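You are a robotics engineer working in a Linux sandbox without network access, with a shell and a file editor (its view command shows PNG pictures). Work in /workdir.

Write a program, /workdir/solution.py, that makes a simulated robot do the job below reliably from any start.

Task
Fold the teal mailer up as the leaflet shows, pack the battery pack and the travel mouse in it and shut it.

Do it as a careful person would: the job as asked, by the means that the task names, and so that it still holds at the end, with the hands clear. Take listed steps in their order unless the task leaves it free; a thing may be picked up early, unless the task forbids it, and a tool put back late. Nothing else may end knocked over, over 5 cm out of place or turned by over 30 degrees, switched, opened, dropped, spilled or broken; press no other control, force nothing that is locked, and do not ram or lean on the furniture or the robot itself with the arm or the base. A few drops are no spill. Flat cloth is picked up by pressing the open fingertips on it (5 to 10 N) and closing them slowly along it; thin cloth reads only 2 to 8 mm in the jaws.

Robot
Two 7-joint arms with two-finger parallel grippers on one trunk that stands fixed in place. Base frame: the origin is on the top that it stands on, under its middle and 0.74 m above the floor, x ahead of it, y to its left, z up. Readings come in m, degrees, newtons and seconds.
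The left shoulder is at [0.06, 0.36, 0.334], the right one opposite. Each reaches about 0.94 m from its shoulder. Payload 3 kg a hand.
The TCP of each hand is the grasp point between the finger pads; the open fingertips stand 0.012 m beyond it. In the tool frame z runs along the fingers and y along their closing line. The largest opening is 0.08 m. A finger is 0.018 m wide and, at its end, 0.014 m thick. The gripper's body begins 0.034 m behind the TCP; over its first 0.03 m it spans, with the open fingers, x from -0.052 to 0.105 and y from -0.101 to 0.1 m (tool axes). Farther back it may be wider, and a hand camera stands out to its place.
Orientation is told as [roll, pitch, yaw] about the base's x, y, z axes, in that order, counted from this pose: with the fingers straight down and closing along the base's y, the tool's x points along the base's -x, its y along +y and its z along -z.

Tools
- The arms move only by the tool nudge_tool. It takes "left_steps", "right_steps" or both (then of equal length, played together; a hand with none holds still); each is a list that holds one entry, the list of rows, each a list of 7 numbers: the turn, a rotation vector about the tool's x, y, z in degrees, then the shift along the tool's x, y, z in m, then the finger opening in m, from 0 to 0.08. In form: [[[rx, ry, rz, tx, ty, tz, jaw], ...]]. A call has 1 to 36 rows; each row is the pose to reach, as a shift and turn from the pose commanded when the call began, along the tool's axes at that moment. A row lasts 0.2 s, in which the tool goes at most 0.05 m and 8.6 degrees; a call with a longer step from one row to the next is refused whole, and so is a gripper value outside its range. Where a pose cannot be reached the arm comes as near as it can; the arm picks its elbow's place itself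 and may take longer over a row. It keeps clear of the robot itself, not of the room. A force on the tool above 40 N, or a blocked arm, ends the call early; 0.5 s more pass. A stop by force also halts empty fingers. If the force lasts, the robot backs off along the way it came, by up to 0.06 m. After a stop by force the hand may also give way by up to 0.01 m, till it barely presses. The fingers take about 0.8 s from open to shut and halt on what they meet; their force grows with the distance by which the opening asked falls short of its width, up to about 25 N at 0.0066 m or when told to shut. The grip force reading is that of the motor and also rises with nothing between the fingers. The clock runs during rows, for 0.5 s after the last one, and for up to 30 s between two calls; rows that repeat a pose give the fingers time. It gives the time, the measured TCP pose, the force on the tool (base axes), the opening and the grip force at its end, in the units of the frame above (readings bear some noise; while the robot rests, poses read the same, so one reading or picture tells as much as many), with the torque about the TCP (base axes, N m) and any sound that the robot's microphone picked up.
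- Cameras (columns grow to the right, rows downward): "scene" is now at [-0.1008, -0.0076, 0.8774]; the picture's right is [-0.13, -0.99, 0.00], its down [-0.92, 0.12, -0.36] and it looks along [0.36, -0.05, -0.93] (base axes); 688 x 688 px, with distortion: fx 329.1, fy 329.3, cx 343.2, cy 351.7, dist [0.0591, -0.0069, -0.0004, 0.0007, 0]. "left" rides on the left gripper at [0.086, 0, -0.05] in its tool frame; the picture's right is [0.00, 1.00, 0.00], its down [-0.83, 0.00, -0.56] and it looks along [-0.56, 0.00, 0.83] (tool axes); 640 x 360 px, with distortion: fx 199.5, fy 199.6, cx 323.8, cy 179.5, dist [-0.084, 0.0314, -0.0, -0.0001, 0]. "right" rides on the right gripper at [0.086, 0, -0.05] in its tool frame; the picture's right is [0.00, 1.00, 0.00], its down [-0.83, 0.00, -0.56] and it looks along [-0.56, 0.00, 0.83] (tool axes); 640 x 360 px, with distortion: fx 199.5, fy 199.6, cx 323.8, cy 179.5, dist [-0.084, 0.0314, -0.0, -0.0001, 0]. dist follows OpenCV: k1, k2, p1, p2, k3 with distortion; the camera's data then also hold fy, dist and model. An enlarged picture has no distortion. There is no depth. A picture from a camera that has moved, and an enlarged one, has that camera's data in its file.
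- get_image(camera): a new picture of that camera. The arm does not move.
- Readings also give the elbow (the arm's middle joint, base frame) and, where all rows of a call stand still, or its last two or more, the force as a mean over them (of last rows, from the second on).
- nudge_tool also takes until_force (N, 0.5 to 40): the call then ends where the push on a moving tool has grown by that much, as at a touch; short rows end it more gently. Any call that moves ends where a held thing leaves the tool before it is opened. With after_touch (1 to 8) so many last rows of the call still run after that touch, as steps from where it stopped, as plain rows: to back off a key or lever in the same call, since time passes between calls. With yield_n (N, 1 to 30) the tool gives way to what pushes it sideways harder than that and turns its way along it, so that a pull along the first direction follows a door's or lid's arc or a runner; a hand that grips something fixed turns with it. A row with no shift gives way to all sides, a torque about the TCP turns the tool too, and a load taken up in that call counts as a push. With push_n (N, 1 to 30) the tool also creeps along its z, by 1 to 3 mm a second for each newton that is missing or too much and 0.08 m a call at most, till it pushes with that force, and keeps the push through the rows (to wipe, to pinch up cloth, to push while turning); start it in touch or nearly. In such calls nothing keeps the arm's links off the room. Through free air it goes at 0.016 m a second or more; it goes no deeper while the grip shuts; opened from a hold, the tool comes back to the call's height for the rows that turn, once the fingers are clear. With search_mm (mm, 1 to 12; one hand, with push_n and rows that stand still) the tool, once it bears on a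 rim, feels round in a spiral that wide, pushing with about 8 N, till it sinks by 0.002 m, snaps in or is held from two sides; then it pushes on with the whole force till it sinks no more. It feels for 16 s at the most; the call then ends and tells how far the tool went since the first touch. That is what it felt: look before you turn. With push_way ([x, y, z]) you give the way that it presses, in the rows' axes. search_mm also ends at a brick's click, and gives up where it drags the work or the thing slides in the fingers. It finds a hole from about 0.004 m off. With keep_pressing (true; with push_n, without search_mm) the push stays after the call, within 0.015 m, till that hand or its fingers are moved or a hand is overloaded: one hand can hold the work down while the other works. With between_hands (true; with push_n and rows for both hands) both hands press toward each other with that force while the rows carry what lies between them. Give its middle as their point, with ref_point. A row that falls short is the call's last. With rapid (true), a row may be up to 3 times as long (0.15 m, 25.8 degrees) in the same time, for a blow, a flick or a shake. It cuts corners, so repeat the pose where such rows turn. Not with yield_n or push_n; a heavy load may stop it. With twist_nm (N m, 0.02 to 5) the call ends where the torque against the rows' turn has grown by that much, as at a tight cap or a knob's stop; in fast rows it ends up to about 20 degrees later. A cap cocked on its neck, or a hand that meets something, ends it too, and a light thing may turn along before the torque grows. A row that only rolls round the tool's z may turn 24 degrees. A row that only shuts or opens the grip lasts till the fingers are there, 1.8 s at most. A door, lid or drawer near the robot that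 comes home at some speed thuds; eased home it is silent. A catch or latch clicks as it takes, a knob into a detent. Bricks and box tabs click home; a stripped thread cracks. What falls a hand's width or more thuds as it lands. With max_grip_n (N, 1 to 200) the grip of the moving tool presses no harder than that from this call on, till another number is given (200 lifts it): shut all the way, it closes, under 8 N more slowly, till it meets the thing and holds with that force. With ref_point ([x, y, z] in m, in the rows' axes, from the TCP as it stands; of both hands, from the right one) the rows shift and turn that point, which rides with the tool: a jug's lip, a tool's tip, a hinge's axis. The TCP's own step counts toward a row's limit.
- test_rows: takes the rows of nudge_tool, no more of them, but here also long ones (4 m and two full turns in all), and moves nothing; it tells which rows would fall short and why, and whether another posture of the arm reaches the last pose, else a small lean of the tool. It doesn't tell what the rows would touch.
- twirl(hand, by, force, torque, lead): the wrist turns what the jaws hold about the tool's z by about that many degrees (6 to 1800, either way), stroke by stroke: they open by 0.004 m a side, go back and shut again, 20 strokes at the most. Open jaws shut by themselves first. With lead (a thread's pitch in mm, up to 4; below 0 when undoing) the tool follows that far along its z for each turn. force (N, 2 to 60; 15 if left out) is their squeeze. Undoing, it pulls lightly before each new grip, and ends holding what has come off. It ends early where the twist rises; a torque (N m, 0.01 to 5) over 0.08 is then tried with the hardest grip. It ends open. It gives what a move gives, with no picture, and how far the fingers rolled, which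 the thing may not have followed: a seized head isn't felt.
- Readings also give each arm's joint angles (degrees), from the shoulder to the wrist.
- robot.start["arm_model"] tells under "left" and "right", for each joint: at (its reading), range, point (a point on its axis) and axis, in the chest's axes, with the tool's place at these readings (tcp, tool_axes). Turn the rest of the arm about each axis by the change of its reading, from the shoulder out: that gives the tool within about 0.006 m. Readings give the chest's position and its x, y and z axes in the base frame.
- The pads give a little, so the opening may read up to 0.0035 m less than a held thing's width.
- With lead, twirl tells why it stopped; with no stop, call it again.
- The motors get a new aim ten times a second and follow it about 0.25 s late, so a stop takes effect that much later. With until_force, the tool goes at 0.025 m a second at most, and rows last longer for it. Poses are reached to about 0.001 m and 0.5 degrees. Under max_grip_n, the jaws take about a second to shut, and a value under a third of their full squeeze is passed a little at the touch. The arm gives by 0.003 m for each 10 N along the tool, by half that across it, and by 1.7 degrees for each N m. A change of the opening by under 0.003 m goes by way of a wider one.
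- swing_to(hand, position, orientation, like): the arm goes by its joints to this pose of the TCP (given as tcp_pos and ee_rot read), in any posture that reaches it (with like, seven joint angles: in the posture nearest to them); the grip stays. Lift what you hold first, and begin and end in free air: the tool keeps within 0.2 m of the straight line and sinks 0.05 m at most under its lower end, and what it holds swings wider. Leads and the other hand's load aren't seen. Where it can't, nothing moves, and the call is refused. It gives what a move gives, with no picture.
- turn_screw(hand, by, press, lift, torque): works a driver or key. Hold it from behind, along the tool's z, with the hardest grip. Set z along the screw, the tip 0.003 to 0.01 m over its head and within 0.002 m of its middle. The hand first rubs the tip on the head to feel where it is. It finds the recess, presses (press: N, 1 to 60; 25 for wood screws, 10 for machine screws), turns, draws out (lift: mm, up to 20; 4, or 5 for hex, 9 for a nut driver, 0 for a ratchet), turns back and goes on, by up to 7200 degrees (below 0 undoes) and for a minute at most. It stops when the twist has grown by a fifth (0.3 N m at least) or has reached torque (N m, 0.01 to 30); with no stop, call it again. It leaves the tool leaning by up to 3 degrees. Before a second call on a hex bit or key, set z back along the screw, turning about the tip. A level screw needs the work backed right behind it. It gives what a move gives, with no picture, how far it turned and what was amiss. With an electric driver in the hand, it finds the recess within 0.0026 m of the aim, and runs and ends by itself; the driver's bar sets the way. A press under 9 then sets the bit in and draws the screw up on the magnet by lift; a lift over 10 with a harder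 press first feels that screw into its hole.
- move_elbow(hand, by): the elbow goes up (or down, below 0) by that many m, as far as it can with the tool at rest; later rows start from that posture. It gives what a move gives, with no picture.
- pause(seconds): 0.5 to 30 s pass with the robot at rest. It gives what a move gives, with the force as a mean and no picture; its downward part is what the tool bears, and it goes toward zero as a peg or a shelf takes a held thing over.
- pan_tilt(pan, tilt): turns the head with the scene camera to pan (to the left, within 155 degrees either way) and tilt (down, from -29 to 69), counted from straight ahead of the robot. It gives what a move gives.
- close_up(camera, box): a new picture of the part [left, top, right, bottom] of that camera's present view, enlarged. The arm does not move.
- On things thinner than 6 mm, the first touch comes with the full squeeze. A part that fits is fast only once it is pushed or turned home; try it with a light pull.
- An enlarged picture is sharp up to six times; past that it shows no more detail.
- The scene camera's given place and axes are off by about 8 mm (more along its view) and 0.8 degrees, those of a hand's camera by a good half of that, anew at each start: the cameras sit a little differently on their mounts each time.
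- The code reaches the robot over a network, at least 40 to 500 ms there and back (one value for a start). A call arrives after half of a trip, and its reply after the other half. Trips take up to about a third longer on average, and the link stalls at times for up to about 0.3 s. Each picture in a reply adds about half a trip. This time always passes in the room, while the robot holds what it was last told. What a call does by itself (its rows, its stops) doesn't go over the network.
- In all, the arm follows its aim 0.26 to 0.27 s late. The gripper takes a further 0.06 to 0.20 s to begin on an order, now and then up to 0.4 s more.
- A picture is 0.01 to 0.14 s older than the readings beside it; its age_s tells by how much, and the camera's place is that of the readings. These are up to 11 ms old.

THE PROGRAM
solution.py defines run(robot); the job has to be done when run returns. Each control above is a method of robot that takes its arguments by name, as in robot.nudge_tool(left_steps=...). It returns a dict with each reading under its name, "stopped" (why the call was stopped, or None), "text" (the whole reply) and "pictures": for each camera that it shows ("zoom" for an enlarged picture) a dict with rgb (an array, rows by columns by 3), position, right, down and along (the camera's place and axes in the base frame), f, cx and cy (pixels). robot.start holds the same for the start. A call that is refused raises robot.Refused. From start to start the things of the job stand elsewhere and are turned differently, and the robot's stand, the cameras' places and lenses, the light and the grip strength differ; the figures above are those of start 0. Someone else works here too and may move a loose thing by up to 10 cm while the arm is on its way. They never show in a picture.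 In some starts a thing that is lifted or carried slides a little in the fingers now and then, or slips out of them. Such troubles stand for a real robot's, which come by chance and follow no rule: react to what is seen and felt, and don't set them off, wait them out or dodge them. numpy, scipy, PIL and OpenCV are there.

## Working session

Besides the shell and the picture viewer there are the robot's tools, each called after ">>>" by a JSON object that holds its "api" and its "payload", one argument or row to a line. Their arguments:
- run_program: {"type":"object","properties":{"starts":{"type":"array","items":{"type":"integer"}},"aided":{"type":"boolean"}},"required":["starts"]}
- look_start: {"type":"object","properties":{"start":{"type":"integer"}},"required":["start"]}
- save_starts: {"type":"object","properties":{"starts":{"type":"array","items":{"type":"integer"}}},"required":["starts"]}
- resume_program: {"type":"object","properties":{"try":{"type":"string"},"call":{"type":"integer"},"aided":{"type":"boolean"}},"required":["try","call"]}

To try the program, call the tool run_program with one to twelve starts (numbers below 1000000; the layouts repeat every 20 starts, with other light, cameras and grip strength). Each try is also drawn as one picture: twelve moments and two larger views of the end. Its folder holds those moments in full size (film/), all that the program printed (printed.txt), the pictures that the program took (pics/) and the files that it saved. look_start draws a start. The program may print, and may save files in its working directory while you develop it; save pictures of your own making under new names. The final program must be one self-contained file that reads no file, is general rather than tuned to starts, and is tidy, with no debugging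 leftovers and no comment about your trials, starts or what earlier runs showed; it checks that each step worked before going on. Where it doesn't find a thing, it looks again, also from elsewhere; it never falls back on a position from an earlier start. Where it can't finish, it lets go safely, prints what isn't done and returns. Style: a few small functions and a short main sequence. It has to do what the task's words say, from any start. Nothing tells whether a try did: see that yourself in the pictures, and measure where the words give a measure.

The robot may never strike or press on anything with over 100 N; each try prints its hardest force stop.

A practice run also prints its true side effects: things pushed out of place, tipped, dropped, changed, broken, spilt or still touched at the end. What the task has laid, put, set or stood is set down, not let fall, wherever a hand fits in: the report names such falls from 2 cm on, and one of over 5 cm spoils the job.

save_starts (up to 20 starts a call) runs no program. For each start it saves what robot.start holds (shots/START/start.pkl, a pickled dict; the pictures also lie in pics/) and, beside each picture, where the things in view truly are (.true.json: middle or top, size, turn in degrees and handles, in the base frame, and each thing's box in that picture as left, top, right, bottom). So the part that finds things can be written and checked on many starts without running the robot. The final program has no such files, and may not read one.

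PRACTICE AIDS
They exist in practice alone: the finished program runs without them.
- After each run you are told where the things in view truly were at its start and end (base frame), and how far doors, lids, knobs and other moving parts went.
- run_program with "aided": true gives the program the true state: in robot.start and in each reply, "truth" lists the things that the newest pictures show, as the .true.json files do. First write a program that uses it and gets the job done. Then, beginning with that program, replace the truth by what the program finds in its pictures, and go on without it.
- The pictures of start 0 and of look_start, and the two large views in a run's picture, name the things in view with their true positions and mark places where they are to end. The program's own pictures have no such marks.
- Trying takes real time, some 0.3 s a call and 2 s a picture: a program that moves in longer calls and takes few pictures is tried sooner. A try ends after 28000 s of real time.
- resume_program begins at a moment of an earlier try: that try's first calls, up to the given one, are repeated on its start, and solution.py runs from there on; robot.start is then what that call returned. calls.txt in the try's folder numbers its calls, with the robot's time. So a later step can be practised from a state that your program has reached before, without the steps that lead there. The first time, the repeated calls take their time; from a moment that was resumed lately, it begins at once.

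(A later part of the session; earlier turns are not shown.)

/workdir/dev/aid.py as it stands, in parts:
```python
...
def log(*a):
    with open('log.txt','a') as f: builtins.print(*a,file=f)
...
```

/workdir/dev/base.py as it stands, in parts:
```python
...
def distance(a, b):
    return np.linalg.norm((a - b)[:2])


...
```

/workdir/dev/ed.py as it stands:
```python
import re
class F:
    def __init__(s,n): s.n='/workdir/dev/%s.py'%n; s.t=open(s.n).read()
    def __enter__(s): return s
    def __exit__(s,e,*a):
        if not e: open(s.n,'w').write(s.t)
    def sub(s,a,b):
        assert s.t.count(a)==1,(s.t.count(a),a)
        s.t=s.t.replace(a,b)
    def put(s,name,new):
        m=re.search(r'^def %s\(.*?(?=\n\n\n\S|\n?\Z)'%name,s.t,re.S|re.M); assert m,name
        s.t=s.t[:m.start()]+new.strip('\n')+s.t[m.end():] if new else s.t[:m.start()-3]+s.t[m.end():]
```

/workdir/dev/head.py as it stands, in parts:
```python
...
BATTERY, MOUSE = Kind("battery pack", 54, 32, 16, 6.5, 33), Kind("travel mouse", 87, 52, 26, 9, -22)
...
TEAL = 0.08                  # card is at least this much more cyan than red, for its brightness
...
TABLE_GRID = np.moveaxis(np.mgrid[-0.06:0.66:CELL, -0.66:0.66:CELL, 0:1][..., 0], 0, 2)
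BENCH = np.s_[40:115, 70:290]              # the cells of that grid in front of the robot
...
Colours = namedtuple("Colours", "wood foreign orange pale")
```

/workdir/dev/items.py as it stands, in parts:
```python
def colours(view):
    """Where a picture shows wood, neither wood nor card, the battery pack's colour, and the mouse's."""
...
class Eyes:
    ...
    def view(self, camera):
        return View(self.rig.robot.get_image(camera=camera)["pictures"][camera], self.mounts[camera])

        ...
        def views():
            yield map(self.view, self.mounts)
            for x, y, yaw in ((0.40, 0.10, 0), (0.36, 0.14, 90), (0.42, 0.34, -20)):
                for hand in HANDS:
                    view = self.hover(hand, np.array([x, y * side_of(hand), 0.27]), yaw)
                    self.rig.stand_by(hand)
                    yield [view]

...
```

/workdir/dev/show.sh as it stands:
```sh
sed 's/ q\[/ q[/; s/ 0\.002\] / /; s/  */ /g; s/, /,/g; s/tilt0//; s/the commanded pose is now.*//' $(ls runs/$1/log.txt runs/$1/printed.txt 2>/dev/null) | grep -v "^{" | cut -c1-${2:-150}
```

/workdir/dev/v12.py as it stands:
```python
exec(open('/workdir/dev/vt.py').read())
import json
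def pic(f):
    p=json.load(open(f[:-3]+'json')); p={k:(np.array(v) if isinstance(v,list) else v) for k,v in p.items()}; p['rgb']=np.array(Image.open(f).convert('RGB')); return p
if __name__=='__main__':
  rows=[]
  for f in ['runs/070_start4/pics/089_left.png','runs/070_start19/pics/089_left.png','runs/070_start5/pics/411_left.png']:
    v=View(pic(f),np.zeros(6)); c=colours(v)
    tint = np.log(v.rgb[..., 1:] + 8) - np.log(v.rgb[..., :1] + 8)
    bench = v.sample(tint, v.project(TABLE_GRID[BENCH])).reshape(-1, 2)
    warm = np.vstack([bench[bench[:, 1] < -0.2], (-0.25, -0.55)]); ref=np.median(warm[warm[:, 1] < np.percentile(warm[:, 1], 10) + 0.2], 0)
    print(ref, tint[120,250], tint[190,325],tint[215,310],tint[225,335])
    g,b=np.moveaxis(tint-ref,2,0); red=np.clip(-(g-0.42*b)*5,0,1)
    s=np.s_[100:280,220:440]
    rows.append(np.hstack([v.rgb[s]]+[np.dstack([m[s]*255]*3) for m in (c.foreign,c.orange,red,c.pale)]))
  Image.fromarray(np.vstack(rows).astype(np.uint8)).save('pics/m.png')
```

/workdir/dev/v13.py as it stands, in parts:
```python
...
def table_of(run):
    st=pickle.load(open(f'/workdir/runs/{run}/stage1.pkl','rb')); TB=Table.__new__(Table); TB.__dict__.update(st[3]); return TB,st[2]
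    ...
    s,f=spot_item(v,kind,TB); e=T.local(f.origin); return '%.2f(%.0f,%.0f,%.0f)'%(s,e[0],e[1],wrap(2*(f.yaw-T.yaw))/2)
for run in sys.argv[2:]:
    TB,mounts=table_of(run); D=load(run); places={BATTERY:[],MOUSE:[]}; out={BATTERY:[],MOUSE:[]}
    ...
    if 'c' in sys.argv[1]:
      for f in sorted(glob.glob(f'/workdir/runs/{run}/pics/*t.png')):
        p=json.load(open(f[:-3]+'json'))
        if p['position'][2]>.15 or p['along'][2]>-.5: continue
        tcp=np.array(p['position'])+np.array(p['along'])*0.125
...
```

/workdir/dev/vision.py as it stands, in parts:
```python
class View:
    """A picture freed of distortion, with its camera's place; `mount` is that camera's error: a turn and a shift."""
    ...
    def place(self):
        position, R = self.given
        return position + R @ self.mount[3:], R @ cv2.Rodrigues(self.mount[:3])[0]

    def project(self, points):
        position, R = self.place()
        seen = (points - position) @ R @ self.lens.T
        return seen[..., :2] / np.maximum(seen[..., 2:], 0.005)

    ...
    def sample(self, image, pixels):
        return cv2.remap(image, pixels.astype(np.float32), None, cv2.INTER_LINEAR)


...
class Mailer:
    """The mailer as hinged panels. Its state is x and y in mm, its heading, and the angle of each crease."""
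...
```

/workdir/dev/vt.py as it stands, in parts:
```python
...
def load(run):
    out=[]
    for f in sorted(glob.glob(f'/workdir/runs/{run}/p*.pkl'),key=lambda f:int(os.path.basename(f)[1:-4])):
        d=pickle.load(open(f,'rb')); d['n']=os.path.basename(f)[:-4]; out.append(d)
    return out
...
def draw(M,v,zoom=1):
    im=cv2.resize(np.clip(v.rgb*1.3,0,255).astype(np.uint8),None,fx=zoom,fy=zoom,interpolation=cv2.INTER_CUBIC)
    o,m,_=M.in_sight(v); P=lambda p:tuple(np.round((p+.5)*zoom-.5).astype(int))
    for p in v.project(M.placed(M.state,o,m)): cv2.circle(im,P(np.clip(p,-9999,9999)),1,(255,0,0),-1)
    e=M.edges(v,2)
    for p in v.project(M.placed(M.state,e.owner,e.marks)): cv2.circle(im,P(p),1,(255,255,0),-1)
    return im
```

```bash
cd /workdir; cat > dev/v14.py <<'EOF'
exec(open('/workdir/dev/v13.py').read().split("for run in sys")[0])
rows=[]
def tile(v,P,r):
    c=v.project(P); sc=v.lens[0,0]*r/np.linalg.norm(P-v.place()[0]); g=np.moveaxis(np.mgrid[-1:1:110j,-1:1:110j][::-1],0,2)*sc+c
    R,G,B=np.moveaxis(v.rgb,2,0); hue=(G-B)/np.maximum(R-B,8)
    tint = np.log(v.rgb[..., 1:] + 8) - np.log(v.rgb[..., :1] + 8)
    bench = v.sample(tint, v.project(TABLE_GRID[BENCH])).reshape(-1, 2); hb=v.sample(hue, v.project(TABLE_GRID[BENCH])).ravel()
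    ref=np.median(hb[bench[:,1]<-.2]) if (bench[:,1]<-.2).any() else .55
    h=np.clip((ref-hue)*500,0,255)*(R-B>12)
    t=np.hstack([v.sample(v.rgb,g),np.dstack([v.sample(np.float32(h),g)]*3)]).astype(np.uint8); cv2.putText(t,'%.2f'%ref,(112,12),0,.4,(0,255,0)); return t
for run in ['070_start%d'%i for i in (1,2,10,11,13,17,19)]:
    TB,mounts=table_of(run); D=load(run); d=[d for d in D if d['tag']=='find'][0]; V=views(d,mounts)
    P=np.array([t for t in d['truth'] if t['name']==BATTERY.name][0]['centre']); ball=[t for t in d['truth'] if 'ball' in t['name']]
    row=[tile(V[0],P,.06),tile(V[1],P,.06),tile(V[2],P,.06),tile(V[2],np.array(ball[0]['centre']) if ball else P,.06)]
    for f in sorted(glob.glob(f'/workdir/runs/{run}/pics/*t.png')):
        p=json.load(open(f[:-3]+'json')); tcp=np.array(p['position'])+np.array(p['along'])*0.125
        if p['position'][2]<.15 and distance(tcp,P)<.04: row.append(tile(View(pic(f),mounts[f.split('_')[-1][:-4]]),P,.06)); break
    else: row.append(row[0]*0)
    rows.append(np.hstack(row))
Image.fromarray(np.vstack(rows)).save('pics/m.png')
EOF
python dev/v14.py
```

```text
(no output)
```

View /workdir/pics/m.png

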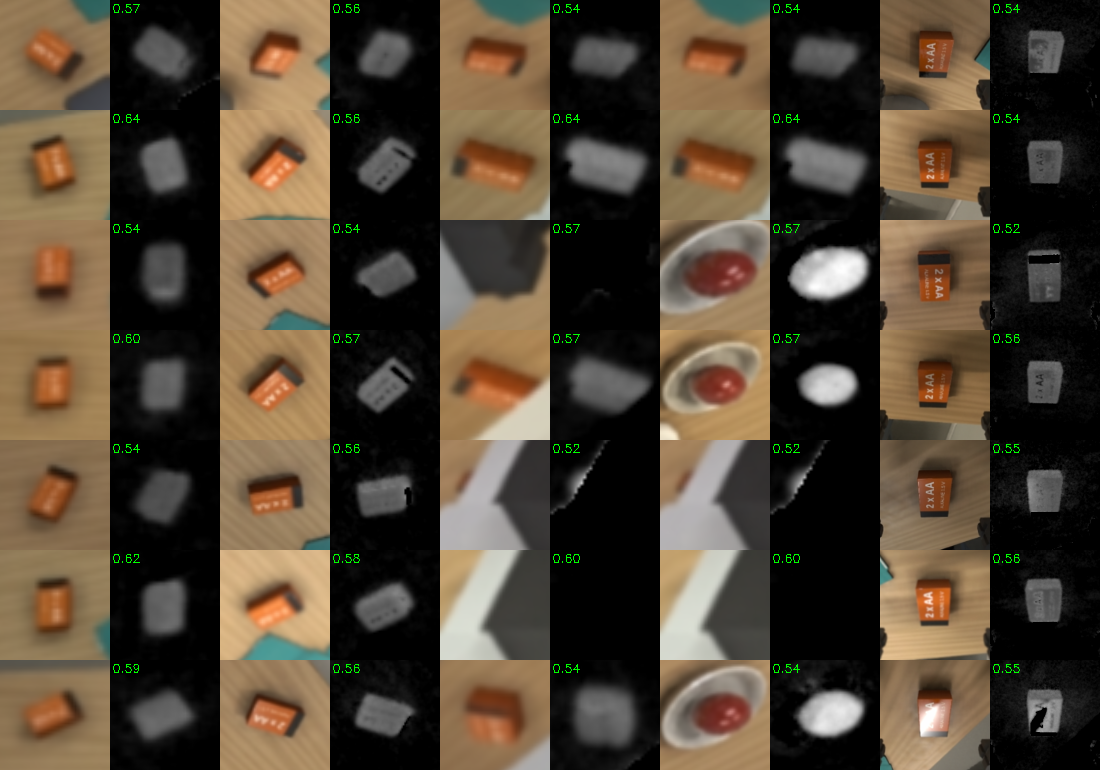

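```bash
cd /workdir; python - <<'EOF'
import sys; sys.path.insert(0,'dev')
from ed import F
with F('items') as f:
    f.put('colours','''def colours(view):
    """Where a picture shows wood, neither wood nor card, the battery pack's colour, and the mouse's."""
    red, green, blue = np.moveaxis(view.rgb + 8, 2, 0)
    shades = np.dstack([np.log(green / red), np.log(blue / red), (green - blue) / np.maximum(red - blue, 8)])
    bench = view.sample(shades, view.project(TABLE_GRID[BENCH])).reshape(-1, 3)
    warm = np.vstack([bench[bench[:, 1] < -0.2], (-0.25, -0.55, 0.56)])
    wood = np.median(warm[warm[:, 1] < np.percentile(warm[:, 1], 10) + 0.2], 0)
    greener, bluer, yellower = np.moveaxis(shades - wood, 2, 0)
    redder, card = -yellower * (red - blue > 12), view.teal > TEAL      # a hue, which glare leaves as it is
    unlike = np.clip(np.maximum(np.hypot(greener, bluer) * 5 - 0.7, redder * 10 - 0.5), 0, 1)
    orange, pale = (redder > 0.1) & (redder < 0.35), (bluer > 0.25) & ~card & (green > 53)
    return Colours(*np.float32([unlike < 0.2, unlike * ~card, orange, pale]))
''')
EOF
python dev/v13.py fc $(cd runs; ls -d 070*)
```

```text
start1 b F 0.56(2,1,3) 0.69(0,0,-1) 0.66(-0,3,2) | F 0.62(3,-0,-2) 0.75(1,1,2) 0.36(-882,259,86) | F 0.45(3,-0,-11) 0.58(4,9,17) 0.37(265,558,-9) | C 0.79(-1,1,-0) | C 0.79(1,0,1) | C 0.71(-0,2,1)
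start1 t F 0.59(-3,2,2) 0.38(245,-514,-54) 0.90(2,1,-0) | F 0.76(-1,3,1) 0.47(7,2,-2) 0.88(0,-2,-1) | C 0.90(1,1,-0) | C 0.94(2,-1,-1) | C 0.75(1,-1,3)
start10 b F 0.60(4,1,2) 0.70(2,-2,-2) 0.27(-109,-571,86) | F 0.58(4,-1,-2) 0.73(1,-1,-1) 0.34(-546,-584,-29) | F 0.41(14,-1,-17) 0.58(1,-6,5) 0.32(-331,-391,46) | C 0.82(1,-1,0) | C 0.90(1,-1,0) | C 0.82(1,-2,1)
start10 t F 0.65(-4,4,1) 0.36(119,-799,78) 0.88(-0,1,-0) | F 0.76(-1,4,0) 0.50(6,4,-2) 0.87(-0,-2,-1) | F 0.75(-4,2,1) 0.40(0,6,-3) 0.86(0,-1,-0) | C 0.93(-2,-1,0) | C 0.96(-1,-0,1) | C 0.83(-2,-1,0)
start11 b F 0.57(-1,-2,-9) 0.76(0,1,-0) 0.45(0,0,3) | F 0.55(-1,-3,-9) 0.77(0,1,1) 0.39(1,1,2) | F 0.44(1,4,14) 0.52(-3,11,0) 0.30(289,459,-19) | C 0.82(-1,1,0) | C 0.85(-1,2,-1) | C 0.77(-1,3,-2)
start11 t F 0.62(-3,3,2) 0.44(241,-410,-58) 0.88(1,0,-0) | F 0.74(-2,4,0) 0.50(6,8,-3) 0.87(-0,-2,0) | C 0.96(-1,-1,-0) | C 0.96(-1,-1,-0) | C 0.84(-2,-1,0)
start13 b F 0.65(1,-2,-1) 0.71(1,0,1) 0.30(307,-31,-60) | F 0.65(1,-1,-3) 0.73(0,1,2) 0.37(-1,-1,-3) | F 0.41(4,2,13) 0.63(1,10,16) 0.29(296,346,68) | C 0.80(0,1,0) | C 0.84(1,1,-1) | C 0.79(-0,2,-0)
start13 t F 0.58(-4,5,1) 0.39(244,-513,-51) 0.88(0,2,-0) | F 0.74(-1,5,1) 0.48(5,3,-3) 0.86(-0,-0,-1) | C 0.92(-2,-0,-0) | C 0.94(-1,1,1) | C 0.78(-1,1,1)
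start17 b F 0.62(3,-0,-3) 0.68(2,1,1) 0.24(116,759,-10) | F 0.59(2,-0,-4) 0.70(2,-0,1) 0.48(1,-2,2) | F 0.45(3,-0,-14) 0.55(4,12,23) 0.24(307,532,-12) | C 0.77(2,1,-1) | C 0.82(3,-1,0) | C 0.73(2,-0,1)
start17 t F 0.60(-2,3,3) 0.40(-85,-401,-47) 0.90(2,2,-0) | F 0.75(-1,3,1) 0.49(8,4,-5) 0.87(0,-2,0) | F 0.75(-2,-0,-1) 0.45(309,-343,-55) 0.86(1,-2,1) | C 0.31(231,10,3) | C 0.51(-124,48,84) | C 0.38(-116,-59,-88)
start18 b F 0.63(2,1,1) 0.71(-0,-1,-0) 0.67(-1,1,3) | F 0.56(3,1,4) 0.66(1,1,-2) 0.55(10,6,-46) | F 0.37(17,-2,-29) 0.58(0,-8,2) 0.24(-277,-486,-24) | C 0.78(0,0,-0) | C 0.87(0,2,1) | C 0.76(0,3,-0)
start18 t F 0.64(-3,3,2) 0.42(254,-393,61) 0.86(1,1,-1) | F 0.75(-2,3,1) 0.50(6,7,-3) 0.87(-0,-1,0) | C 0.90(0,0,-0) | C 0.94(0,0,0) | C 0.80(-1,0,1)
start19 b F 0.59(3,-1,-1) 0.74(1,1,3) 0.68(1,0,0) | C 0.79(0,1,0) | C 0.78(1,2,0) | C 0.79(0,1,0)
start19 t F 0.56(-3,4,-1) 0.39(201,-407,-50) 0.86(2,2,-1)
start2 b F 0.59(0,-1,-7) 0.74(-0,1,2) 0.62(1,0,6) | F 0.58(1,0,-7) 0.69(1,-0,1) 0.47(-0,2,0) | F 0.47(3,0,-11) 0.53(2,7,2) 0.16(295,469,-14) | C 0.77(-0,0,-2) | C 0.23(-10,-92,44) | C 0.22(-13,-95,44)
start2 t F 0.64(-3,3,1) 0.41(256,-413,-52) 0.90(0,0,-1) | F 0.78(-2,3,1) 0.54(5,6,-3) 0.87(-0,-2,1) | C 0.95(-1,-1,-0) | C 0.96(-1,-1,1) | C 0.83(-2,-3,2)
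start4 b F 0.63(1,0,2) 0.70(1,-1,0) 0.72(-1,-3,-2) | C 0.79(0,-1,1) | C 0.78(-0,-1,1) | C 0.78(-0,-0,-0)
start4 t F 0.37(146,-505,-34) 0.38(195,-509,-54) 0.90(3,1,-1)
start5 b F 0.50(-1,1,1) 0.70(1,-0,3) 0.53(1,2,1) | F 0.49(3,-1,0) 0.70(1,-1,3) 0.29(4,5,2) | F 0.52(2,-2,-9) 0.72(0,-0,2) 0.24(-6,-5,-6) | C 0.81(71,-38,4) | C 0.86(-1,0,-1) | C 0.74(-1,1,0)
start5 t F 0.61(-3,3,2) 0.41(253,-413,-55) 0.86(0,1,-1)
start7 b F 0.61(2,2,3) 0.64(1,2,6) 0.32(-714,-289,-1) | F 0.59(2,2,3) 0.70(1,1,-2) 0.54(6,6,-36) | F 0.42(11,1,-15) 0.61(2,-11,8) 0.32(-333,-392,45) | C 0.78(0,0,0) | C 0.85(1,1,-1) | C 0.78(2,2,0)
start7 t F 0.70(-1,2,0) 0.41(257,-412,-62) 0.87(2,0,-1) | F 0.80(-1,1,0) 0.48(6,7,-2) 0.87(1,-2,1) | C 0.92(1,1,-0) | C 0.95(2,-0,1) | C 0.84(1,0,1)
start8 b F 0.57(2,1,4) 0.70(2,0,-1) 0.16(333,-746,19) | F 0.58(2,0,4) 0.72(2,0,-2) 0.16(277,-778,-64) | F 0.61(0,-1,1) 0.74(1,-0,-2) 0.33(-1,9,-8) | F 0.44(10,1,2) 0.57(2,-10,6) 0.15(-286,-564,-20) | C 0.80(53,18,0) | C 0.85(0,-1,-0) | C 0.80(-1,-1,-1)
start8 t F 0.61(-3,3,0) 0.40(243,-512,-53) 0.88(0,1,0) | F 0.78(-1,4,0) 0.52(6,4,-5) 0.84(-1,-1,-1) | C 0.89(-2,-1,0) | C 0.91(-1,1,-1) | C 0.78(-2,3,2)
```

```bash
cd /workdir; sed -i 's/redder \* 10 - 0.5/redder * 10 - 0.9/' dev/items.py; python dev/v13.py fc $(cd runs; ls -d 070*) | grep " b "
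```

```text
start1 b F 0.57(2,1,3) 0.69(-1,0,-0) 0.68(-1,3,1) | F 0.64(3,-0,-2) 0.81(1,1,1) 0.36(-882,259,87) | F 0.45(3,-1,-11) 0.56(3,8,16) 0.37(265,558,-9) | C 0.82(-1,1,-0) | C 0.83(1,1,1) | C 0.74(-0,2,1)
start10 b F 0.63(4,1,1) 0.73(1,-2,-1) 0.28(-109,-571,86) | F 0.62(4,-1,-1) 0.77(0,-1,0) 0.34(-546,-584,-30) | F 0.42(14,-1,-18) 0.56(2,-10,10) 0.32(-330,-390,46) | C 0.85(1,-1,-1) | C 0.91(1,-1,0) | C 0.85(1,-2,0)
start11 b F 0.62(-1,-2,-8) 0.80(0,1,-0) 0.45(0,1,4) | F 0.60(-1,-3,-8) 0.82(0,1,1) 0.39(1,1,1) | F 0.43(2,4,15) 0.51(-2,12,3) 0.30(288,459,-19) | C 0.84(-2,1,0) | C 0.86(-1,2,-1) | C 0.80(-1,3,-2)
start13 b F 0.67(1,-2,-1) 0.76(1,1,1) 0.30(307,-31,-60) | F 0.68(1,-1,-2) 0.80(0,1,0) 0.37(0,-1,-1) | F 0.40(3,3,15) 0.62(1,10,16) 0.29(296,346,68) | C 0.84(-0,0,-1) | C 0.84(0,1,-1) | C 0.82(-1,2,-0)
start17 b F 0.66(2,-1,-1) 0.73(2,2,1) 0.24(117,759,-15) | F 0.61(2,-1,-3) 0.78(2,0,1) 0.51(1,-2,-0) | F 0.44(3,-0,-14) 0.53(4,12,24) 0.24(307,532,-11) | C 0.80(1,1,-0) | C 0.84(2,-0,1) | C 0.76(2,0,1)
start18 b F 0.63(3,1,1) 0.72(-1,-2,-0) 0.66(-1,1,2) | F 0.59(3,1,4) 0.68(1,1,-1) 0.51(10,5,-43) | F 0.38(19,-3,-30) 0.57(-1,-8,2) 0.24(-277,-485,-24) | C 0.81(0,-0,-0) | C 0.87(-0,2,1) | C 0.79(0,3,-0)
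start19 b F 0.65(4,-2,-1) 0.76(0,2,1) 0.74(1,0,-1) | C 0.84(0,1,0) | C 0.83(0,1,0) | C 0.84(-0,1,0)
start2 b F 0.62(0,-1,-5) 0.77(-0,1,1) 0.69(0,-1,1) | F 0.59(1,-0,-6) 0.72(1,0,1) 0.54(0,0,0) | F 0.48(3,-1,-8) 0.52(3,8,4) 0.17(295,469,-13) | C 0.79(-1,-0,1) | C 0.23(-10,-92,44) | C 0.20(-15,-97,44)
start4 b F 0.66(1,0,3) 0.74(2,-1,0) 0.72(-1,-2,-1) | C 0.89(-0,-1,0) | C 0.89(-0,-1,0) | C 0.89(-0,-1,0)
start5 b F 0.62(3,-1,-1) 0.73(1,0,2) 0.65(2,1,0) | F 0.60(2,-1,-0) 0.74(-0,-0,3) 0.26(1,4,6) | F 0.64(2,-2,-4) 0.80(-0,0,1) 0.19(-5,-4,-6) | C 0.85(71,-38,4) | C 0.92(-1,-0,-0) | C 0.82(-1,1,-0)
start7 b F 0.62(2,2,2) 0.67(1,1,3) 0.33(-714,-289,-1) | F 0.60(2,2,2) 0.72(0,1,-1) 0.48(6,5,-34) | F 0.41(11,1,-16) 0.58(2,-11,9) 0.32(-333,-392,45) | C 0.84(0,0,0) | C 0.89(1,1,-1) | C 0.81(2,2,-0)
start8 b F 0.64(2,1,1) 0.75(1,-0,-1) 0.16(333,-746,19) | F 0.64(2,1,2) 0.77(1,-1,-1) 0.16(277,-778,-64) | F 0.70(1,0,3) 0.80(1,-1,0) 0.34(-2,10,-14) | F 0.43(10,1,3) 0.55(2,-10,7) 0.12(-284,-565,-37) | C 0.86(53,18,1) | C 0.89(0,-0,-1) | C 0.85(-0,-1,-0)
```

```bash
cd /workdir; sh dev/show.sh 070_start13 190 | sed -n '/== packing the battery/,$p'
```

```text
== packing the battery pack 601.4 #288
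 p62 LOOK t=601 #291 [0.7] err[ 0.9 0.6 -0.1] | LBE=89 LFE=89 @[0.402,-0.003] -90
 find p63 battery pack 0.00 [0.385 0.293] -14 err [ 0.7 -1.7] -2
 close battery pack 0.84 [0.385 0.29 ] -12 err [0.1 0.5] -0
item t=615 l p[0.384,0.2901,0.0189] d[-0.8 -0.4 0.1] F[-0.4,0.1,-0.1] g0.0315 q[ 11 17 0 164 -4 -1 2]
 p64 LOOK t=615 #303 [0.69] err[ 0.8 0.6 -0.1] | @[0.402,-0.003] -90
 p65 l @[0.402,-0.003] -90
in t=625 l p[0.4042,-0.0368,0.0312] d[-0.3 -0. 0.4] F[-0.3,0.1,-0.2] g0.0315 q[ 44 29 4 130 -6 21 52]
 p66 LOOK t=636 #312 [0.69] err[ 0.8 0.6 -0.1] | @[0.402,-0.003] -90
== packing the travel mouse 635.6 #313
 p67 LOOK t=636 #316 [0.69] err[ 0.8 0.6 -0.1] | @[0.402,-0.003] -90
 find p68 travel mouse 0.00 [ 0.305 -0.482] 186 err [0.3 1.8] -0
 close travel mouse 0.92 [ 0.307 -0.48 ] 186 err [-2.2 -0.2] -0
item t=652 r p[0.3096,-0.478,0.0217] d[-0.9 1.3 0. ] F[0.7,0.5,0.0] g0.0499 q[-24 12 -3 165 -26 18 -6]
shifted t=658 r p[0.3672,-0.2222,0.0242] d[0. 0. 0.] F[0.5,-0.7,2.3] g0.0492 q[ 3 18 18 154 -34 27 -2]
 p69 LOOK t=665 #333 [0.69] err[ 0.8 0.6 -0.1] | @[0.402,-0.003] -90
 find p70 travel mouse 0.00 [ 0.364 -0.226] 55 err [-0.4 -0.3] -1
 close travel mouse 0.94 [ 0.365 -0.226] 57 err [-1.3 0.7] 1
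item t=678 r p[0.3649,-0.227,0.0219] d[-0.4 -0.7 0.6] F[0.7,0.4,0.2] g0.0497 q[ 23 16 0 164 -4 0 -30]
 p71 LOOK t=678 #345 [0.69] err[ 1. 0.4 -0.1] | @[0.402,-0.003] -90
 p72 r @[0.402,-0.003] -90
in t=689 r p[0.4032,0.0172,0.0327] d[-1.2 -0.8 -0.6] F[-0.2,-0.2,-0.4] g0.0497 q[ 52 28 -3 133 5 20 44]
 p73 LOOK t=700 #354 [0.71] err[ 1. 0.6 -0.1] | @[0.402,-0.003] -90
== the left wing 699.7 #355
 p74 LOOK t=700 #358 [0.59] lid~-4 LW~29 tuck~-2 err[ 0.9 0.6 -0. ] !LW+28 | @[0.402,-0.003] -90
grip t=715 r p[0.3454,-0.0458,0.0475] d[-1.2 0.1 -1. ] F[1.5,0.2,0.8] g0.0031 q[ 23 19 19 149 -28 14 -22]
wing90 t=729 l p[0.4449,0.0932,0.1258] d[-0. 0.6 -0. ] F[0.8,2.5,1.1] g0.0397 q[ 15 14 4 145 96 56 24]
 p75 l FW=91 LW=91 lid=6 @[0.4,-0.002] -89 tilt1
wing170 t=734 l p[0.4528,0.0656,0.1266] d[-1.5 0.8 0.8] F[1.1,2.8,0.4] g0.0077 q[ 17 15 6 142 99 55 25]
 p76 l LW=170 lid=2 @[0.4,-0.003] -90 tilt1
 p77 l BW=88 LW=101 lid=0 @[0.4,-0.003] -90
 p78 LOOK t=759 #378 [0.51] lid~-0 LW~100 tuck~29 err[ 1.4 0.4 -0.1] !tuck+31 | @[0.4,-0.002] -90
== the tuck and the right wing 759.3 #378
 p79 LOOK t=759 #381 [0.49,0.49] lid~2 RW~7 tuck~139 err[ 1.2 0.4 -0.2] !RW+6 !tuck+140 | @[0.4,-0.002] -90
grip t=781 l p[0.3453,0.0393,0.0485] d[0.7 0.2 0. ] F[-0.4,0.4,1.0] g0.0028 q[ 21 20 22 148 -27 15 -22]
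wing90 t=795 r p[0.4416,-0.0991,0.1262] d[-0.7 0.8 0.4] F[0.4,-1.8,0.7] g0.0395 q[ 15 13 3 146 96 56 23]
 p80 r LW=99 lid=5 RW=91 @[0.399,-0.004] -91 tilt1
wing170 t=802 r p[0.4515,-0.0716,0.1268] d[-0.3 0.5 1. ] F[-0.8,-2.6,0.3] g0.0083 q[ 17 15 5 143 99 55 25]
 p81 r lid=1 RW=167 @[0.4,-0.003] -90 tilt1
 p82 r RW=101 @[0.399,-0.004] -90
 p83 LOOK t=826 #401 [0.68] lid~1 RW~110 tuck~-1 err[ 1.1 0.9 -0.2] !RW+9 | LW=96 @[0.399,-0.004] -90
grip t=842 l p[0.3432,0.0365,0.0477] d[-0.9 -0.7 -0.8] F[-0.2,-0.4,1.9] g0.0029 q[ 21 20 22 148 -27 15 -22]
tuck t=854 r p[0.4563,-0.0614,0.1991] d[-0.6 1.4 2. ] F[-0.2,0.4,-0.1] g0.003 q[ 26 2 2 144 85 42 47]
 p84 r tuck=2 @[0.397,-0.004] -90
twisted t=860 r p[0.4434,-0.0624,0.173] d[1.9 0.3 5.5] F[0.5,-2.6,16.9] g0.006 q[ 31 9 0 159 160 74 -80]
 p85 r BW=84 lid=-3 tuck=82 @[0.397,-0.004] -90
 p86 r lid=-1 tuck=42 @[0.398,-0.005] -90
 p87 LOOK t=880 #422 [0.65] lid~-1 RW~106 tuck~121 err[ 1. 0.5 -0.2] !RW+5 !tuck+79 | @[0.398,-0.005] -90
== shutting the lid 880.0 #422
hold t=898 l p[0.3881,0.0902,0.0732] d[-0.4 0.8 3.3] F[-2.7,0.3,20.5] g0.0 q[ 18 26 -2 148 104 75 6]
 p88 l @[0.398,-0.005] -90
48 t=908 r p[0.3803,0.0095,0.1245] d[-0.3 0.4 1.9] F[1.5,0.3,1.0] g0.0751 q[ 40 16 5 130 16 48 -56]
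 p89 l LWT=90 lid=55 tuck=49 @[0.398,-0.005] -90
113 t=912 r p[0.3815,0.0101,0.1086] d[-1.6 1. -0.2] F[-3.6,-2.3,2.2] g0.0558 q[ 49 14 0 140 -3 25 -38]
 p90 l LIW=88 LWT=93 lid=60 tuck=92 @[0.398,-0.005] -90
76 t=917 r p[0.3722,0.0114,0.0958] d[ 1.3 2.3 14.2] F[-2.8,-9.0,29.1] g0.0545 q[ 64 15 -15 144 -30 14 -10]
 p91 l lid=68 @[0.398,-0.005] -90
80 t=919 r p[0.3611,0.0106,0.0841] d[-0.1 1.4 1.7] F[-0.4,0.7,2.1] g0.0722 q[ 48 16 2 142 -7 20 -33]
 p92 l BW=86 FW=87 LIW=86 LWT=95 lid=83 tuck=53 @[0.398,-0.005] -90
90 t=927 r p[0.3631,0.0119,0.0771] d[-0.3 -0.4 4.8] F[-3.0,-2.9,16.1] g0.0718 q[ 43 18 7 140 1 24 -41]
 p93 l lid=94 tuck=4 @[0.398,-0.004] -90
 p94 l lid=78 tuck=15 @[0.398,-0.003] -90
 p95 LOOK t=960 #450 [0.61] lid~58 err[0.4 0.5 0. ] | lid=59 @[0.398,-0.003] -90
hold t=974 l p[0.3865,0.0928,0.073] d[-0.6 1.1 3.6] F[-3.8,1.0,22.2] g0.0 q[ 18 26 -3 149 104 75 6]
 p96 l LWT=93 @[0.398,-0.003] -90
48 t=985 r p[0.381,0.0124,0.123] d[0.5 0.9 0.4] F[-0.6,0.0,0.4] g0.0741 q[ 39 16 7 130 15 47 -55]
 p97 l lid=64 @[0.398,-0.003] -90
113 t=990 r p[0.3836,0.0123,0.1089] d[0.6 0.8 0.1] F[-1.4,0.6,-0.3] g0.0536 q[ 48 14 1 140 -4 25 -37]
 p98 l lid=77 @[0.398,-0.003] -90
76 t=995 r p[0.3706,0.0127,0.0831] d[-0.2 1.2 1.5] F[-0.1,-1.7,4.2] g0.0512 q[ 64 17 -15 144 -27 12 -13]
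 p99 l lid=93 @[0.398,-0.003] -90
80 t=997 r p[0.3627,0.0126,0.0818] d[ 1.6 1.1 -0.6] F[0.6,-0.3,1.0] g0.0726 q[ 50 17 1 142 -6 20 -33]
 p100 l lid=88 tuck=19 @[0.398,-0.003] -90
90 t=1004 r p[0.3634,0.0127,0.076] d[-0.5 -0.8 5.5] F[-4.0,-5.5,18.4] g0.0714 q[ 44 18 6 140 1 24 -41]
 p101 l lid=95 tuck=-6 @[0.398,-0.003] -90
 p102 l lid=78 tuck=15 @[0.398,-0.003] -90
 p103 LOOK t=1037 #478 [0.59] lid~58 err[ 0.5 0.9 -0. ] | lid=59 @[0.398,-0.003] -90
hold t=1052 l p[0.3874,0.0947,0.0732] d[-0.6 1.2 3.6] F[-4.0,1.3,22.4] g0.0 q[ 18 26 -3 149 104 75 6]
 p104 l @[0.398,-0.003] -90
48 t=1062 r p[0.3817,0.0122,0.1222] d[ 0.7 0.7 -0.4] F[-0.5,0.2,0.3] g0.0743 q[ 40 16 6 130 15 48 -56]
 p105 l lid=65 @[0.398,-0.003] -90
113 t=1067 r p[0.3838,0.0114,0.1096] d[ 0.4 -0.1 0.8] F[-0.1,-1.5,0.5] g0.0542 q[ 48 14 0 140 -3 25 -38]
 p106 l lid=77 @[0.398,-0.004] -90
76 t=1072 r p[0.3713,0.0113,0.0833] d[ 0.1 -0.2 1.7] F[0.1,-0.5,5.1] g0.0515 q[ 62 17 -13 144 -29 13 -12]
 p107 l lid=93 @[0.398,-0.004] -90
80 t=1074 r p[0.3615,0.0122,0.0827] d[-0.1 0.7 0.3] F[0.5,-0.1,-0.3] g0.0726 q[ 48 16 3 142 -7 20 -33]
 p108 l lid=89 tuck=18 @[0.398,-0.004] -90
90 t=1082 r p[0.3629,0.0125,0.0759] d[-0.5 -0.9 5.5] F[-4.2,-5.7,18.4] g0.0716 q[ 43 18 7 140 0 24 -41]
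 p109 l lid=96 tuck=-6 @[0.399,-0.003] -90
 p110 l lid=78 tuck=16 @[0.398,-0.003] -90
 p111 LOOK t=1115 #506 [0.6] lid~116 err[-0.1 0.8 0. ] !tuck+54 | @[0.398,-0.003] -90
The mailer is folded,packed and shut.
The mailer is folded,packed and shut.
```

```bash
cd /workdir; for s in 1 2 7 8 10 11 17 18; do echo "-- $s"; sh dev/show.sh 070_start$s 190 | sed -n '/== the left wing/,$p' | grep -v "^grip\|^wing\|^hold\|^The\|^==" | sed 's/ q\[.*//; s/ t=[0-9]* [lr] p\[[^]]*\]//; s/@.*//; s/ p[0-9]* [lr] /> /; s/ p[0-9]* LOOK t=[0-9]* #[0-9]*/LOOK/; s/ g0.*//' | tr '\n' ' ' | sed 's/LOOK/\nLOOK/g; s/ 48 d/\n48 d/g'; echo; done
```

```text
-- 1

LOOK [0.7] lid~-5 LW~1 tuck~-2 err[ 0.1 -0.7 0.2] |  > FW=91 LW=89 lid=6  > LW=170 lid=2  > BW=88 LW=101 lid=0  
LOOK [0.65] lid~4 LW~103 tuck~-2 err[-0. -0.7 -0.1] !lid+4 |  
LOOK [0.65] lid~4 RW~3 tuck~-2 err[-0.1 -0.7 -0.1] !lid+3 |  tuck d[ 0.6 0.4 -0.3] F[-0.4,0.2,-0.3] > LW=98 lid=3 tuck=0  twisted d[4.4 0. 7.1] F[2.5,-4.5,19.4] > BW=84 lid=-3 tuck=80  > lid=-1 tuck=40  > lid=7 RW=91 tuck=35  > lid=6 RW=172  > BW=87 lid=2 RW=102  
LOOK [0.66] lid~1 RW~107 tuck~124 err[-0.6 -0.3 0.3] !RW+5 !tuck+89 | LW=96  > 
48 d[-0.1 0.3 0.6] F[-0.2,-0.2,3.5] > BW=88 lid=50 tuck=55  113 d[-1.2 0. 0.9] F[-3.4,-0.1,2.1] > lid=55 tuck=97  76 d[ 0.1 -0.1 1.2] F[0.9,-1.0,3.1] > lid=75 tuck=101  80 d[ 0.2 -0.1 0.7] F[2.1,0.1,2.2] > lid=80 tuck=98  90 d[ 0.2 -0.6 5.1] F[0.3,-3.6,17.0] > lid=95 tuck=84  >  
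LOOK [0.7] lid~101 err[ 0. -0.4 0.3] !lid+5 |  
-- 2

LOOK [0.71] lid~-2 LW~3 tuck~-0 err[-0.2 0.6 0.2] |  > FW=91 LW=92 lid=6  > LW=172 lid=3  > BW=89 LW=102 lid=0  
LOOK [0.65] lid~0 LW~106 tuck~-2 err[-0.1 1.7 0.6] !LW+4 |  
LOOK [0.65] lid~-0 RW~1 tuck~-1 err[-0.1 1.7 0.6] |  tuck d[-1.1 0.3 0. ] F[0.6,0.3,-0.3] > LW=100 tuck=1  twisted d[ 4.4 -0. 8.1] F[4.5,-1.3,24.0] > BW=84 LW=98 lid=-6 tuck=85  > lid=-1 tuck=43  > lid=6 RW=91 tuck=37  > BW=87 lid=2 RW=168  > RW=100  
LOOK [0.63] lid~-0 RW~100 tuck~61 err[0.6 1.4 0.3] !tuck+24 | LW=96  > 
48 d[-0.6 -0.6 0.1] F[-1.1,0.8,2.2] > BW=91 lid=45 tuck=62  113 d[-0.2 -0.4 0.3] F[-0.9,-0.6,2.2] > lid=49 tuck=108  76 d[-0.4 -0.3 2.2] F[-0.9,-0.8,5.6] > lid=71 tuck=105  80 d[-0.3 -0.4 1. ] F[0.2,0.3,3.7] > lid=77 tuck=101  90 d[-0.1 -0.7 5.5] F[-1.6,-4.4,18.4] > BW=89 lid=93 tuck=86  >  
LOOK [0.54] lid~88 err[0.8 1.2 0.1] !lid-5 |  
-- 7

LOOK [0.68] lid~-1 LW~0 tuck~-2 err[-0.7 0.2 -0.1] |  > FW=91 LW=88 lid=5  > LW=171 lid=2  > BW=87 LWT=85 LW=102 lid=1  
LOOK [0.66] lid~1 LW~103 tuck~4 err[-0.2 -0.4 -0.2] !tuck+5 | LIW=94  
LOOK [0.66] lid~1 RW~6 tuck~5 err[-0.1 -0.4 -0.1] !RW+5 !tuck+6 |  tuck d[-0.5 -0.5 0.8] F[-0.3,-0.9,1.7] > LW=97 lid=3 tuck=6  twisted d[3.1 0.1 6.9] F[3.8,-0.5,14.2] > BW=83 lid=-3 tuck=81  > lid=-0 tuck=42  > lid=6 RW=93 tuck=38  > BW=86 lid=3 RW=161  > LW=96 lid=2 RW=101  
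LOOK [0.53] lid~0 RW~104 tuck~126 err[ 0.8 -0.4 -0. ] !RW+4 !tuck+89 | LW=94  > 
48 d[-0.1 0.2 0.3] F[0.1,0.5,1.3] > BW=91 lid=46 tuck=61  113 d[-1.3 -0. 0.9] F[-3.6,-1.6,2.7] > lid=52 tuck=100  STOP 908.9 #440 nudge_tool stopped in row 13 (right hand): the held thing left the tool;  76 d[0.2 0.7 1.6] F[1.5,-0.9,3.0] > lid=73 tuck=103  80 d[-0.2 0.9 1.2] F[0.9,-0.2,3.1] > lid=78 tuck=100  90 d[-0. -0.4 5.3] F[-1.2,-2.3,17.6] > BW=89 lid=94 tuck=86  >  
LOOK [0.61] lid~98 err[ 0.5 -0.5 -0.3] !lid+4 |  
-- 8

LOOK [0.71] lid~-1 LW~1 tuck~-3 err[-1. 0.8 0.4] |  > BW=88 FW=91 LW=88 lid=6  > LW=168 lid=2  > LW=100  
LOOK [0.65] lid~1 LW~103 tuck~-1 err[-0.6 0.9 0.2] |  
LOOK [0.65] lid~1 RW~2 tuck~-0 err[-0.5 0.8 0.2] |  tuck d[ 0.5 -1. 0.3] F[-0.1,0.4,0.3] > tuck=2  twisted d[ 3.5 -0.4 7.7] F[4.5,-1.8,19.4] > BW=84 lid=-2 tuck=78  > lid=0 tuck=41  > lid=6 RW=90 tuck=36  STOP 959.9 #421 nudge_tool stopped in row 23 (right hand): the held thing left the tool;  STOP 961.0 #422 nudge_tool stopped in row 1 (right hand): the held thing left the tool;  > BW=87 lid=3 RW=167  > lid=1 RW=98  
LOOK [0.59] lid~1 RW~106 tuck~128 err[-1.5 0.4 -0.3] !RW+8 !tuck+92 | LW=96  > 
48 d[-0.1 0.4 0.5] F[-0.6,0.0,2.7] > BW=91 lid=46 tuck=58  113 d[0.6 0. 0.5] F[-3.5,0.9,2.8] > BW=88 lid=52 tuck=104  76 d[ 0.8 -0.4 0.7] F[0.6,1.3,3.4] > BW=90 lid=74 tuck=102  80 d[0.3 0.1 1.8] F[1.4,1.4,2.1] > lid=78 tuck=100  90 d[-0. -0.5 5.6] F[-1.2,-3.2,18.8] > BW=89 lid=94 tuck=85  >  
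LOOK [0.66] lid~96 err[-1.5 -0. -0.3] |  
-- 10

LOOK [0.7] lid~-6 LW~2 tuck~-0 err[ 0.8 0.9 -0.4] |  > FW=91 LW=90 lid=5  > LW=167 lid=1  > BW=88 LW=100  
LOOK [0.65] lid~0 LW~103 tuck~-1 err[0.6 0.6 0.4] |  
LOOK [0.66] lid~0 RW~2 tuck~-1 err[0.7 0.6 0.5] |  tuck d[-0.8 -0.5 1.2] F[-0.1,-0.3,0.4] > tuck=0  twisted d[ 4.4 -0.4 7.7] F[4.3,-2.4,17.9] > BW=84 lid=-5 tuck=83  > lid=-1 tuck=43  > lid=6 RW=90 tuck=38  > BW=87 lid=4 RW=172  > lid=1 RW=103  
LOOK [0.64] lid~-1 RW~110 tuck~41 err[ 0.4 1.1 -0.1] !RW+7 !tuck+3 | LW=96  > 
48 d[0.4 0.1 0.4] F[-1.1,-0.7,2.3] > BW=91 lid=45 tuck=63  113 d[-0.2 -0.5 1.1] F[-2.5,0.1,2.4] > lid=50 tuck=105  STOP 1040.9 #464 nudge_tool stopped in row 16 (right hand): the held thing left the tool;  76 d[ 0.3 -0.4 1. ] F[1.8,-0.2,3.2] > lid=73 tuck=103  80 d[-0.1 -0.4 1.4] F[1.0,0.2,3.7] > lid=78 tuck=100  90 d[-0.1 -0.7 5.3] F[-1.5,-4.3,17.6] > BW=88 lid=94 tuck=85  >  
LOOK [0.7] lid~99 err[-0.3 0.7 -0.2] !lid+4 |  
-- 11

LOOK [0.71] lid~-7 LW~3 tuck~-0 err[0.1 1.4 0. ] |  > FW=91 LW=89 lid=6  > LW=168 lid=2  > BW=88 LW=100 lid=-0  
LOOK [0.66] lid~1 LW~101 tuck~-1 err[-0. 1.2 0.1] |  
LOOK [0.65] lid~1 RW~2 tuck~-1 err[-0. 1.2 0.1] |  tuck d[ 0. -0.2 -0.4] F[-0.4,-0.9,0.7] > tuck=2  twisted d[ 3.2 -0.5 6.6] F[4.9,-1.6,21.3] > BW=84 lid=-6 tuck=85  > lid=-2 tuck=44  > lid=6 RW=90 tuck=39  > lid=4 RW=172  > BW=86 lid=2 RW=103  
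LOOK [0.61] lid~2 RW~108 tuck~140 err[0.5 1.5 0.4] !RW+6 !tuck+101 | LW=97  > 
48 d[ 0. -0.1 0.5] F[2.6,-0.1,2.0] > BW=91 lid=44 tuck=65  113 d[-2.1 -0.3 1.1] F[-3.8,0.3,2.3] > lid=50 tuck=104  76 d[-0.6 -0.3 1.8] F[2.1,-0.1,4.1] > lid=72  80 d[-1.2 -1.1 1.5] F[-0.7,-0.5,3.6] > lid=78 tuck=100  90 d[-0.2 -0.9 5.5] F[-2.0,-5.9,18.5] > BW=89 lid=94 tuck=86  >  
LOOK [0.68] lid~97 err[-0. 1. 0.4] !lid+3 |  
-- 17

LOOK [0.7] lid~-4 LW~9 tuck~0 err[-0. -0.6 0. ] !LW+8 |  > FW=91 LW=89 lid=5  > LW=168 lid=2  > BW=89 LW=99 lid=0  
LOOK [0.68] lid~1 LW~98 tuck~-1 err[ 0.1 -0.7 -0.1] |  
LOOK [0.68] lid~1 RW~3 tuck~-0 err[ 0.1 -0.7 -0.1] |  tuck d[ 0.2 1.6 -0.1] F[-0.3,-0.4,0.7] > tuck=2  twisted d[4.6 0.9 8.1] F[2.3,0.0,21.6] > BW=84 LW=97 lid=-7 tuck=86  > FW=90 lid=-2 tuck=43  > lid=5 RW=90 tuck=38  > BW=87 RW=172  > lid=1 RW=102  
LOOK [0.64] lid~1 RW~109 tuck~134 err[ 0.5 -0.7 0.3] !RW+6 !tuck+96 |  > 
48 d[-0.3 -0.8 0.5] F[-0.1,0.7,2.2] > BW=91 lid=45 tuck=61  113 d[-0.7 -0.5 0.8] F[-3.0,0.9,3.1] > lid=50 tuck=104  76 d[ 1.1 -0.3 1.5] F[1.9,0.8,3.2] > lid=72  80 d[ 0.1 -0.6 0.8] F[0.2,-0.3,3.0] > lid=78 tuck=100  90 d[-0.2 -0.7 5. ] F[-2.2,-4.6,16.9] > BW=89 lid=93 tuck=86  >  
LOOK [0.64] lid~93 err[ 0.1 -0.5 0.3] |  
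-- 18

LOOK [0.7] lid~-5 LW~1 tuck~-2 err[ 0. 0.6 -0. ] |  > FW=91 LW=91 lid=6  > LW=170 lid=2  > BW=88 LW=102 lid=-0  
LOOK [0.67] lid~1 LW~102 tuck~-1 err[ 0.5 -0.1 0.4] |  
LOOK [0.67] lid~1 RW~3 tuck~-0 err[ 0.6 -0.1 0.5] |  tuck d[-0.7 -0.4 1.1] F[-0.5,0.9,0.7] > LW=99 tuck=3  twisted d[ 2.7 -0.6 7.2] F[1.9,-2.7,16.5] > BW=84 lid=-4 tuck=82  > lid=-1 tuck=42  > lid=7 RW=93 tuck=37  > BW=87 lid=4 RW=168  > lid=1 RW=100  
LOOK [0.61] lid~1 RW~24 tuck~126 err[ 0.2 0.6 -0.4] !RW-76 !tuck+89 | LW=95  >  > lid=4 RW=168  > lid=1 RW=101  
LOOK [0.58] lid~2 RW~38 tuck~127 err[-0.2 0.7 -0.1] !RW-63 !tuck+90 |  > LWT=88  > lid=6 RW=170  > lid=1 RW=101  
LOOK [0.55] lid~2 RW~103 tuck~54 err[ 1.3 -0.1 0.1] !tuck+17 |  > LIW=86 LWT=94 
48 d[-1.1 -0.5 0.8] F[-0.3,1.1,1.7] > BW=91 lid=45 tuck=60  113 d[-1.2 0.5 2. ] F[-3.2,0.0,2.8] > lid=49 tuck=104  76 d[-0.1 0.7 2.5] F[-2.3,-2.5,5.6] > lid=72  80 d[-0.1 0.8 2.3] F[1.8,1.0,2.7] > lid=76 tuck=101  90 d[-0.2 -0.7 5.4] F[-2.4,-4.9,18.0] > lid=93 tuck=87  > BW=90  
LOOK [0.58] lid~92 err[ 0.3 0.5 -0.2] |  
```

```bash
cd /workdir; cat > dev/v15.py <<'EOF'
exec(open('/workdir/dev/vt.py').read())
rows=[]
for a in sys.argv[1:]:
    run,n=a.split(':'); d=pickle.load(open(f'runs/{run}/p{n}.pkl','rb')); _,ch,before,after,loose,mounts=d['tag']
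    M=Mailer(); M.state=after.copy(); M.loose=loose
    rows.append(np.hstack([cv2.resize(im,(im.shape[1]*300//im.shape[0],300)) for im in (draw(M,v) for v in views(d,mounts))]))
w=max(r.shape[1] for r in rows)
Image.fromarray(np.vstack([np.pad(r,((0,0),(0,w-r.shape[1]),(0,0))) for r in rows])).save('pics/m.png')
EOF
sh dev/show.sh 070_start18 100 | grep "RW~24"; python dev/v15.py 070_start13:74 070_start13:87 070_start13:111
```

```text
 p89 LOOK t=924 #425 [0.61] lid~1 RW~24 tuck~126 err[ 0.2 0.6 -0.4] !RW-76 !tuck+89 | LW=95 @[0.402,
```

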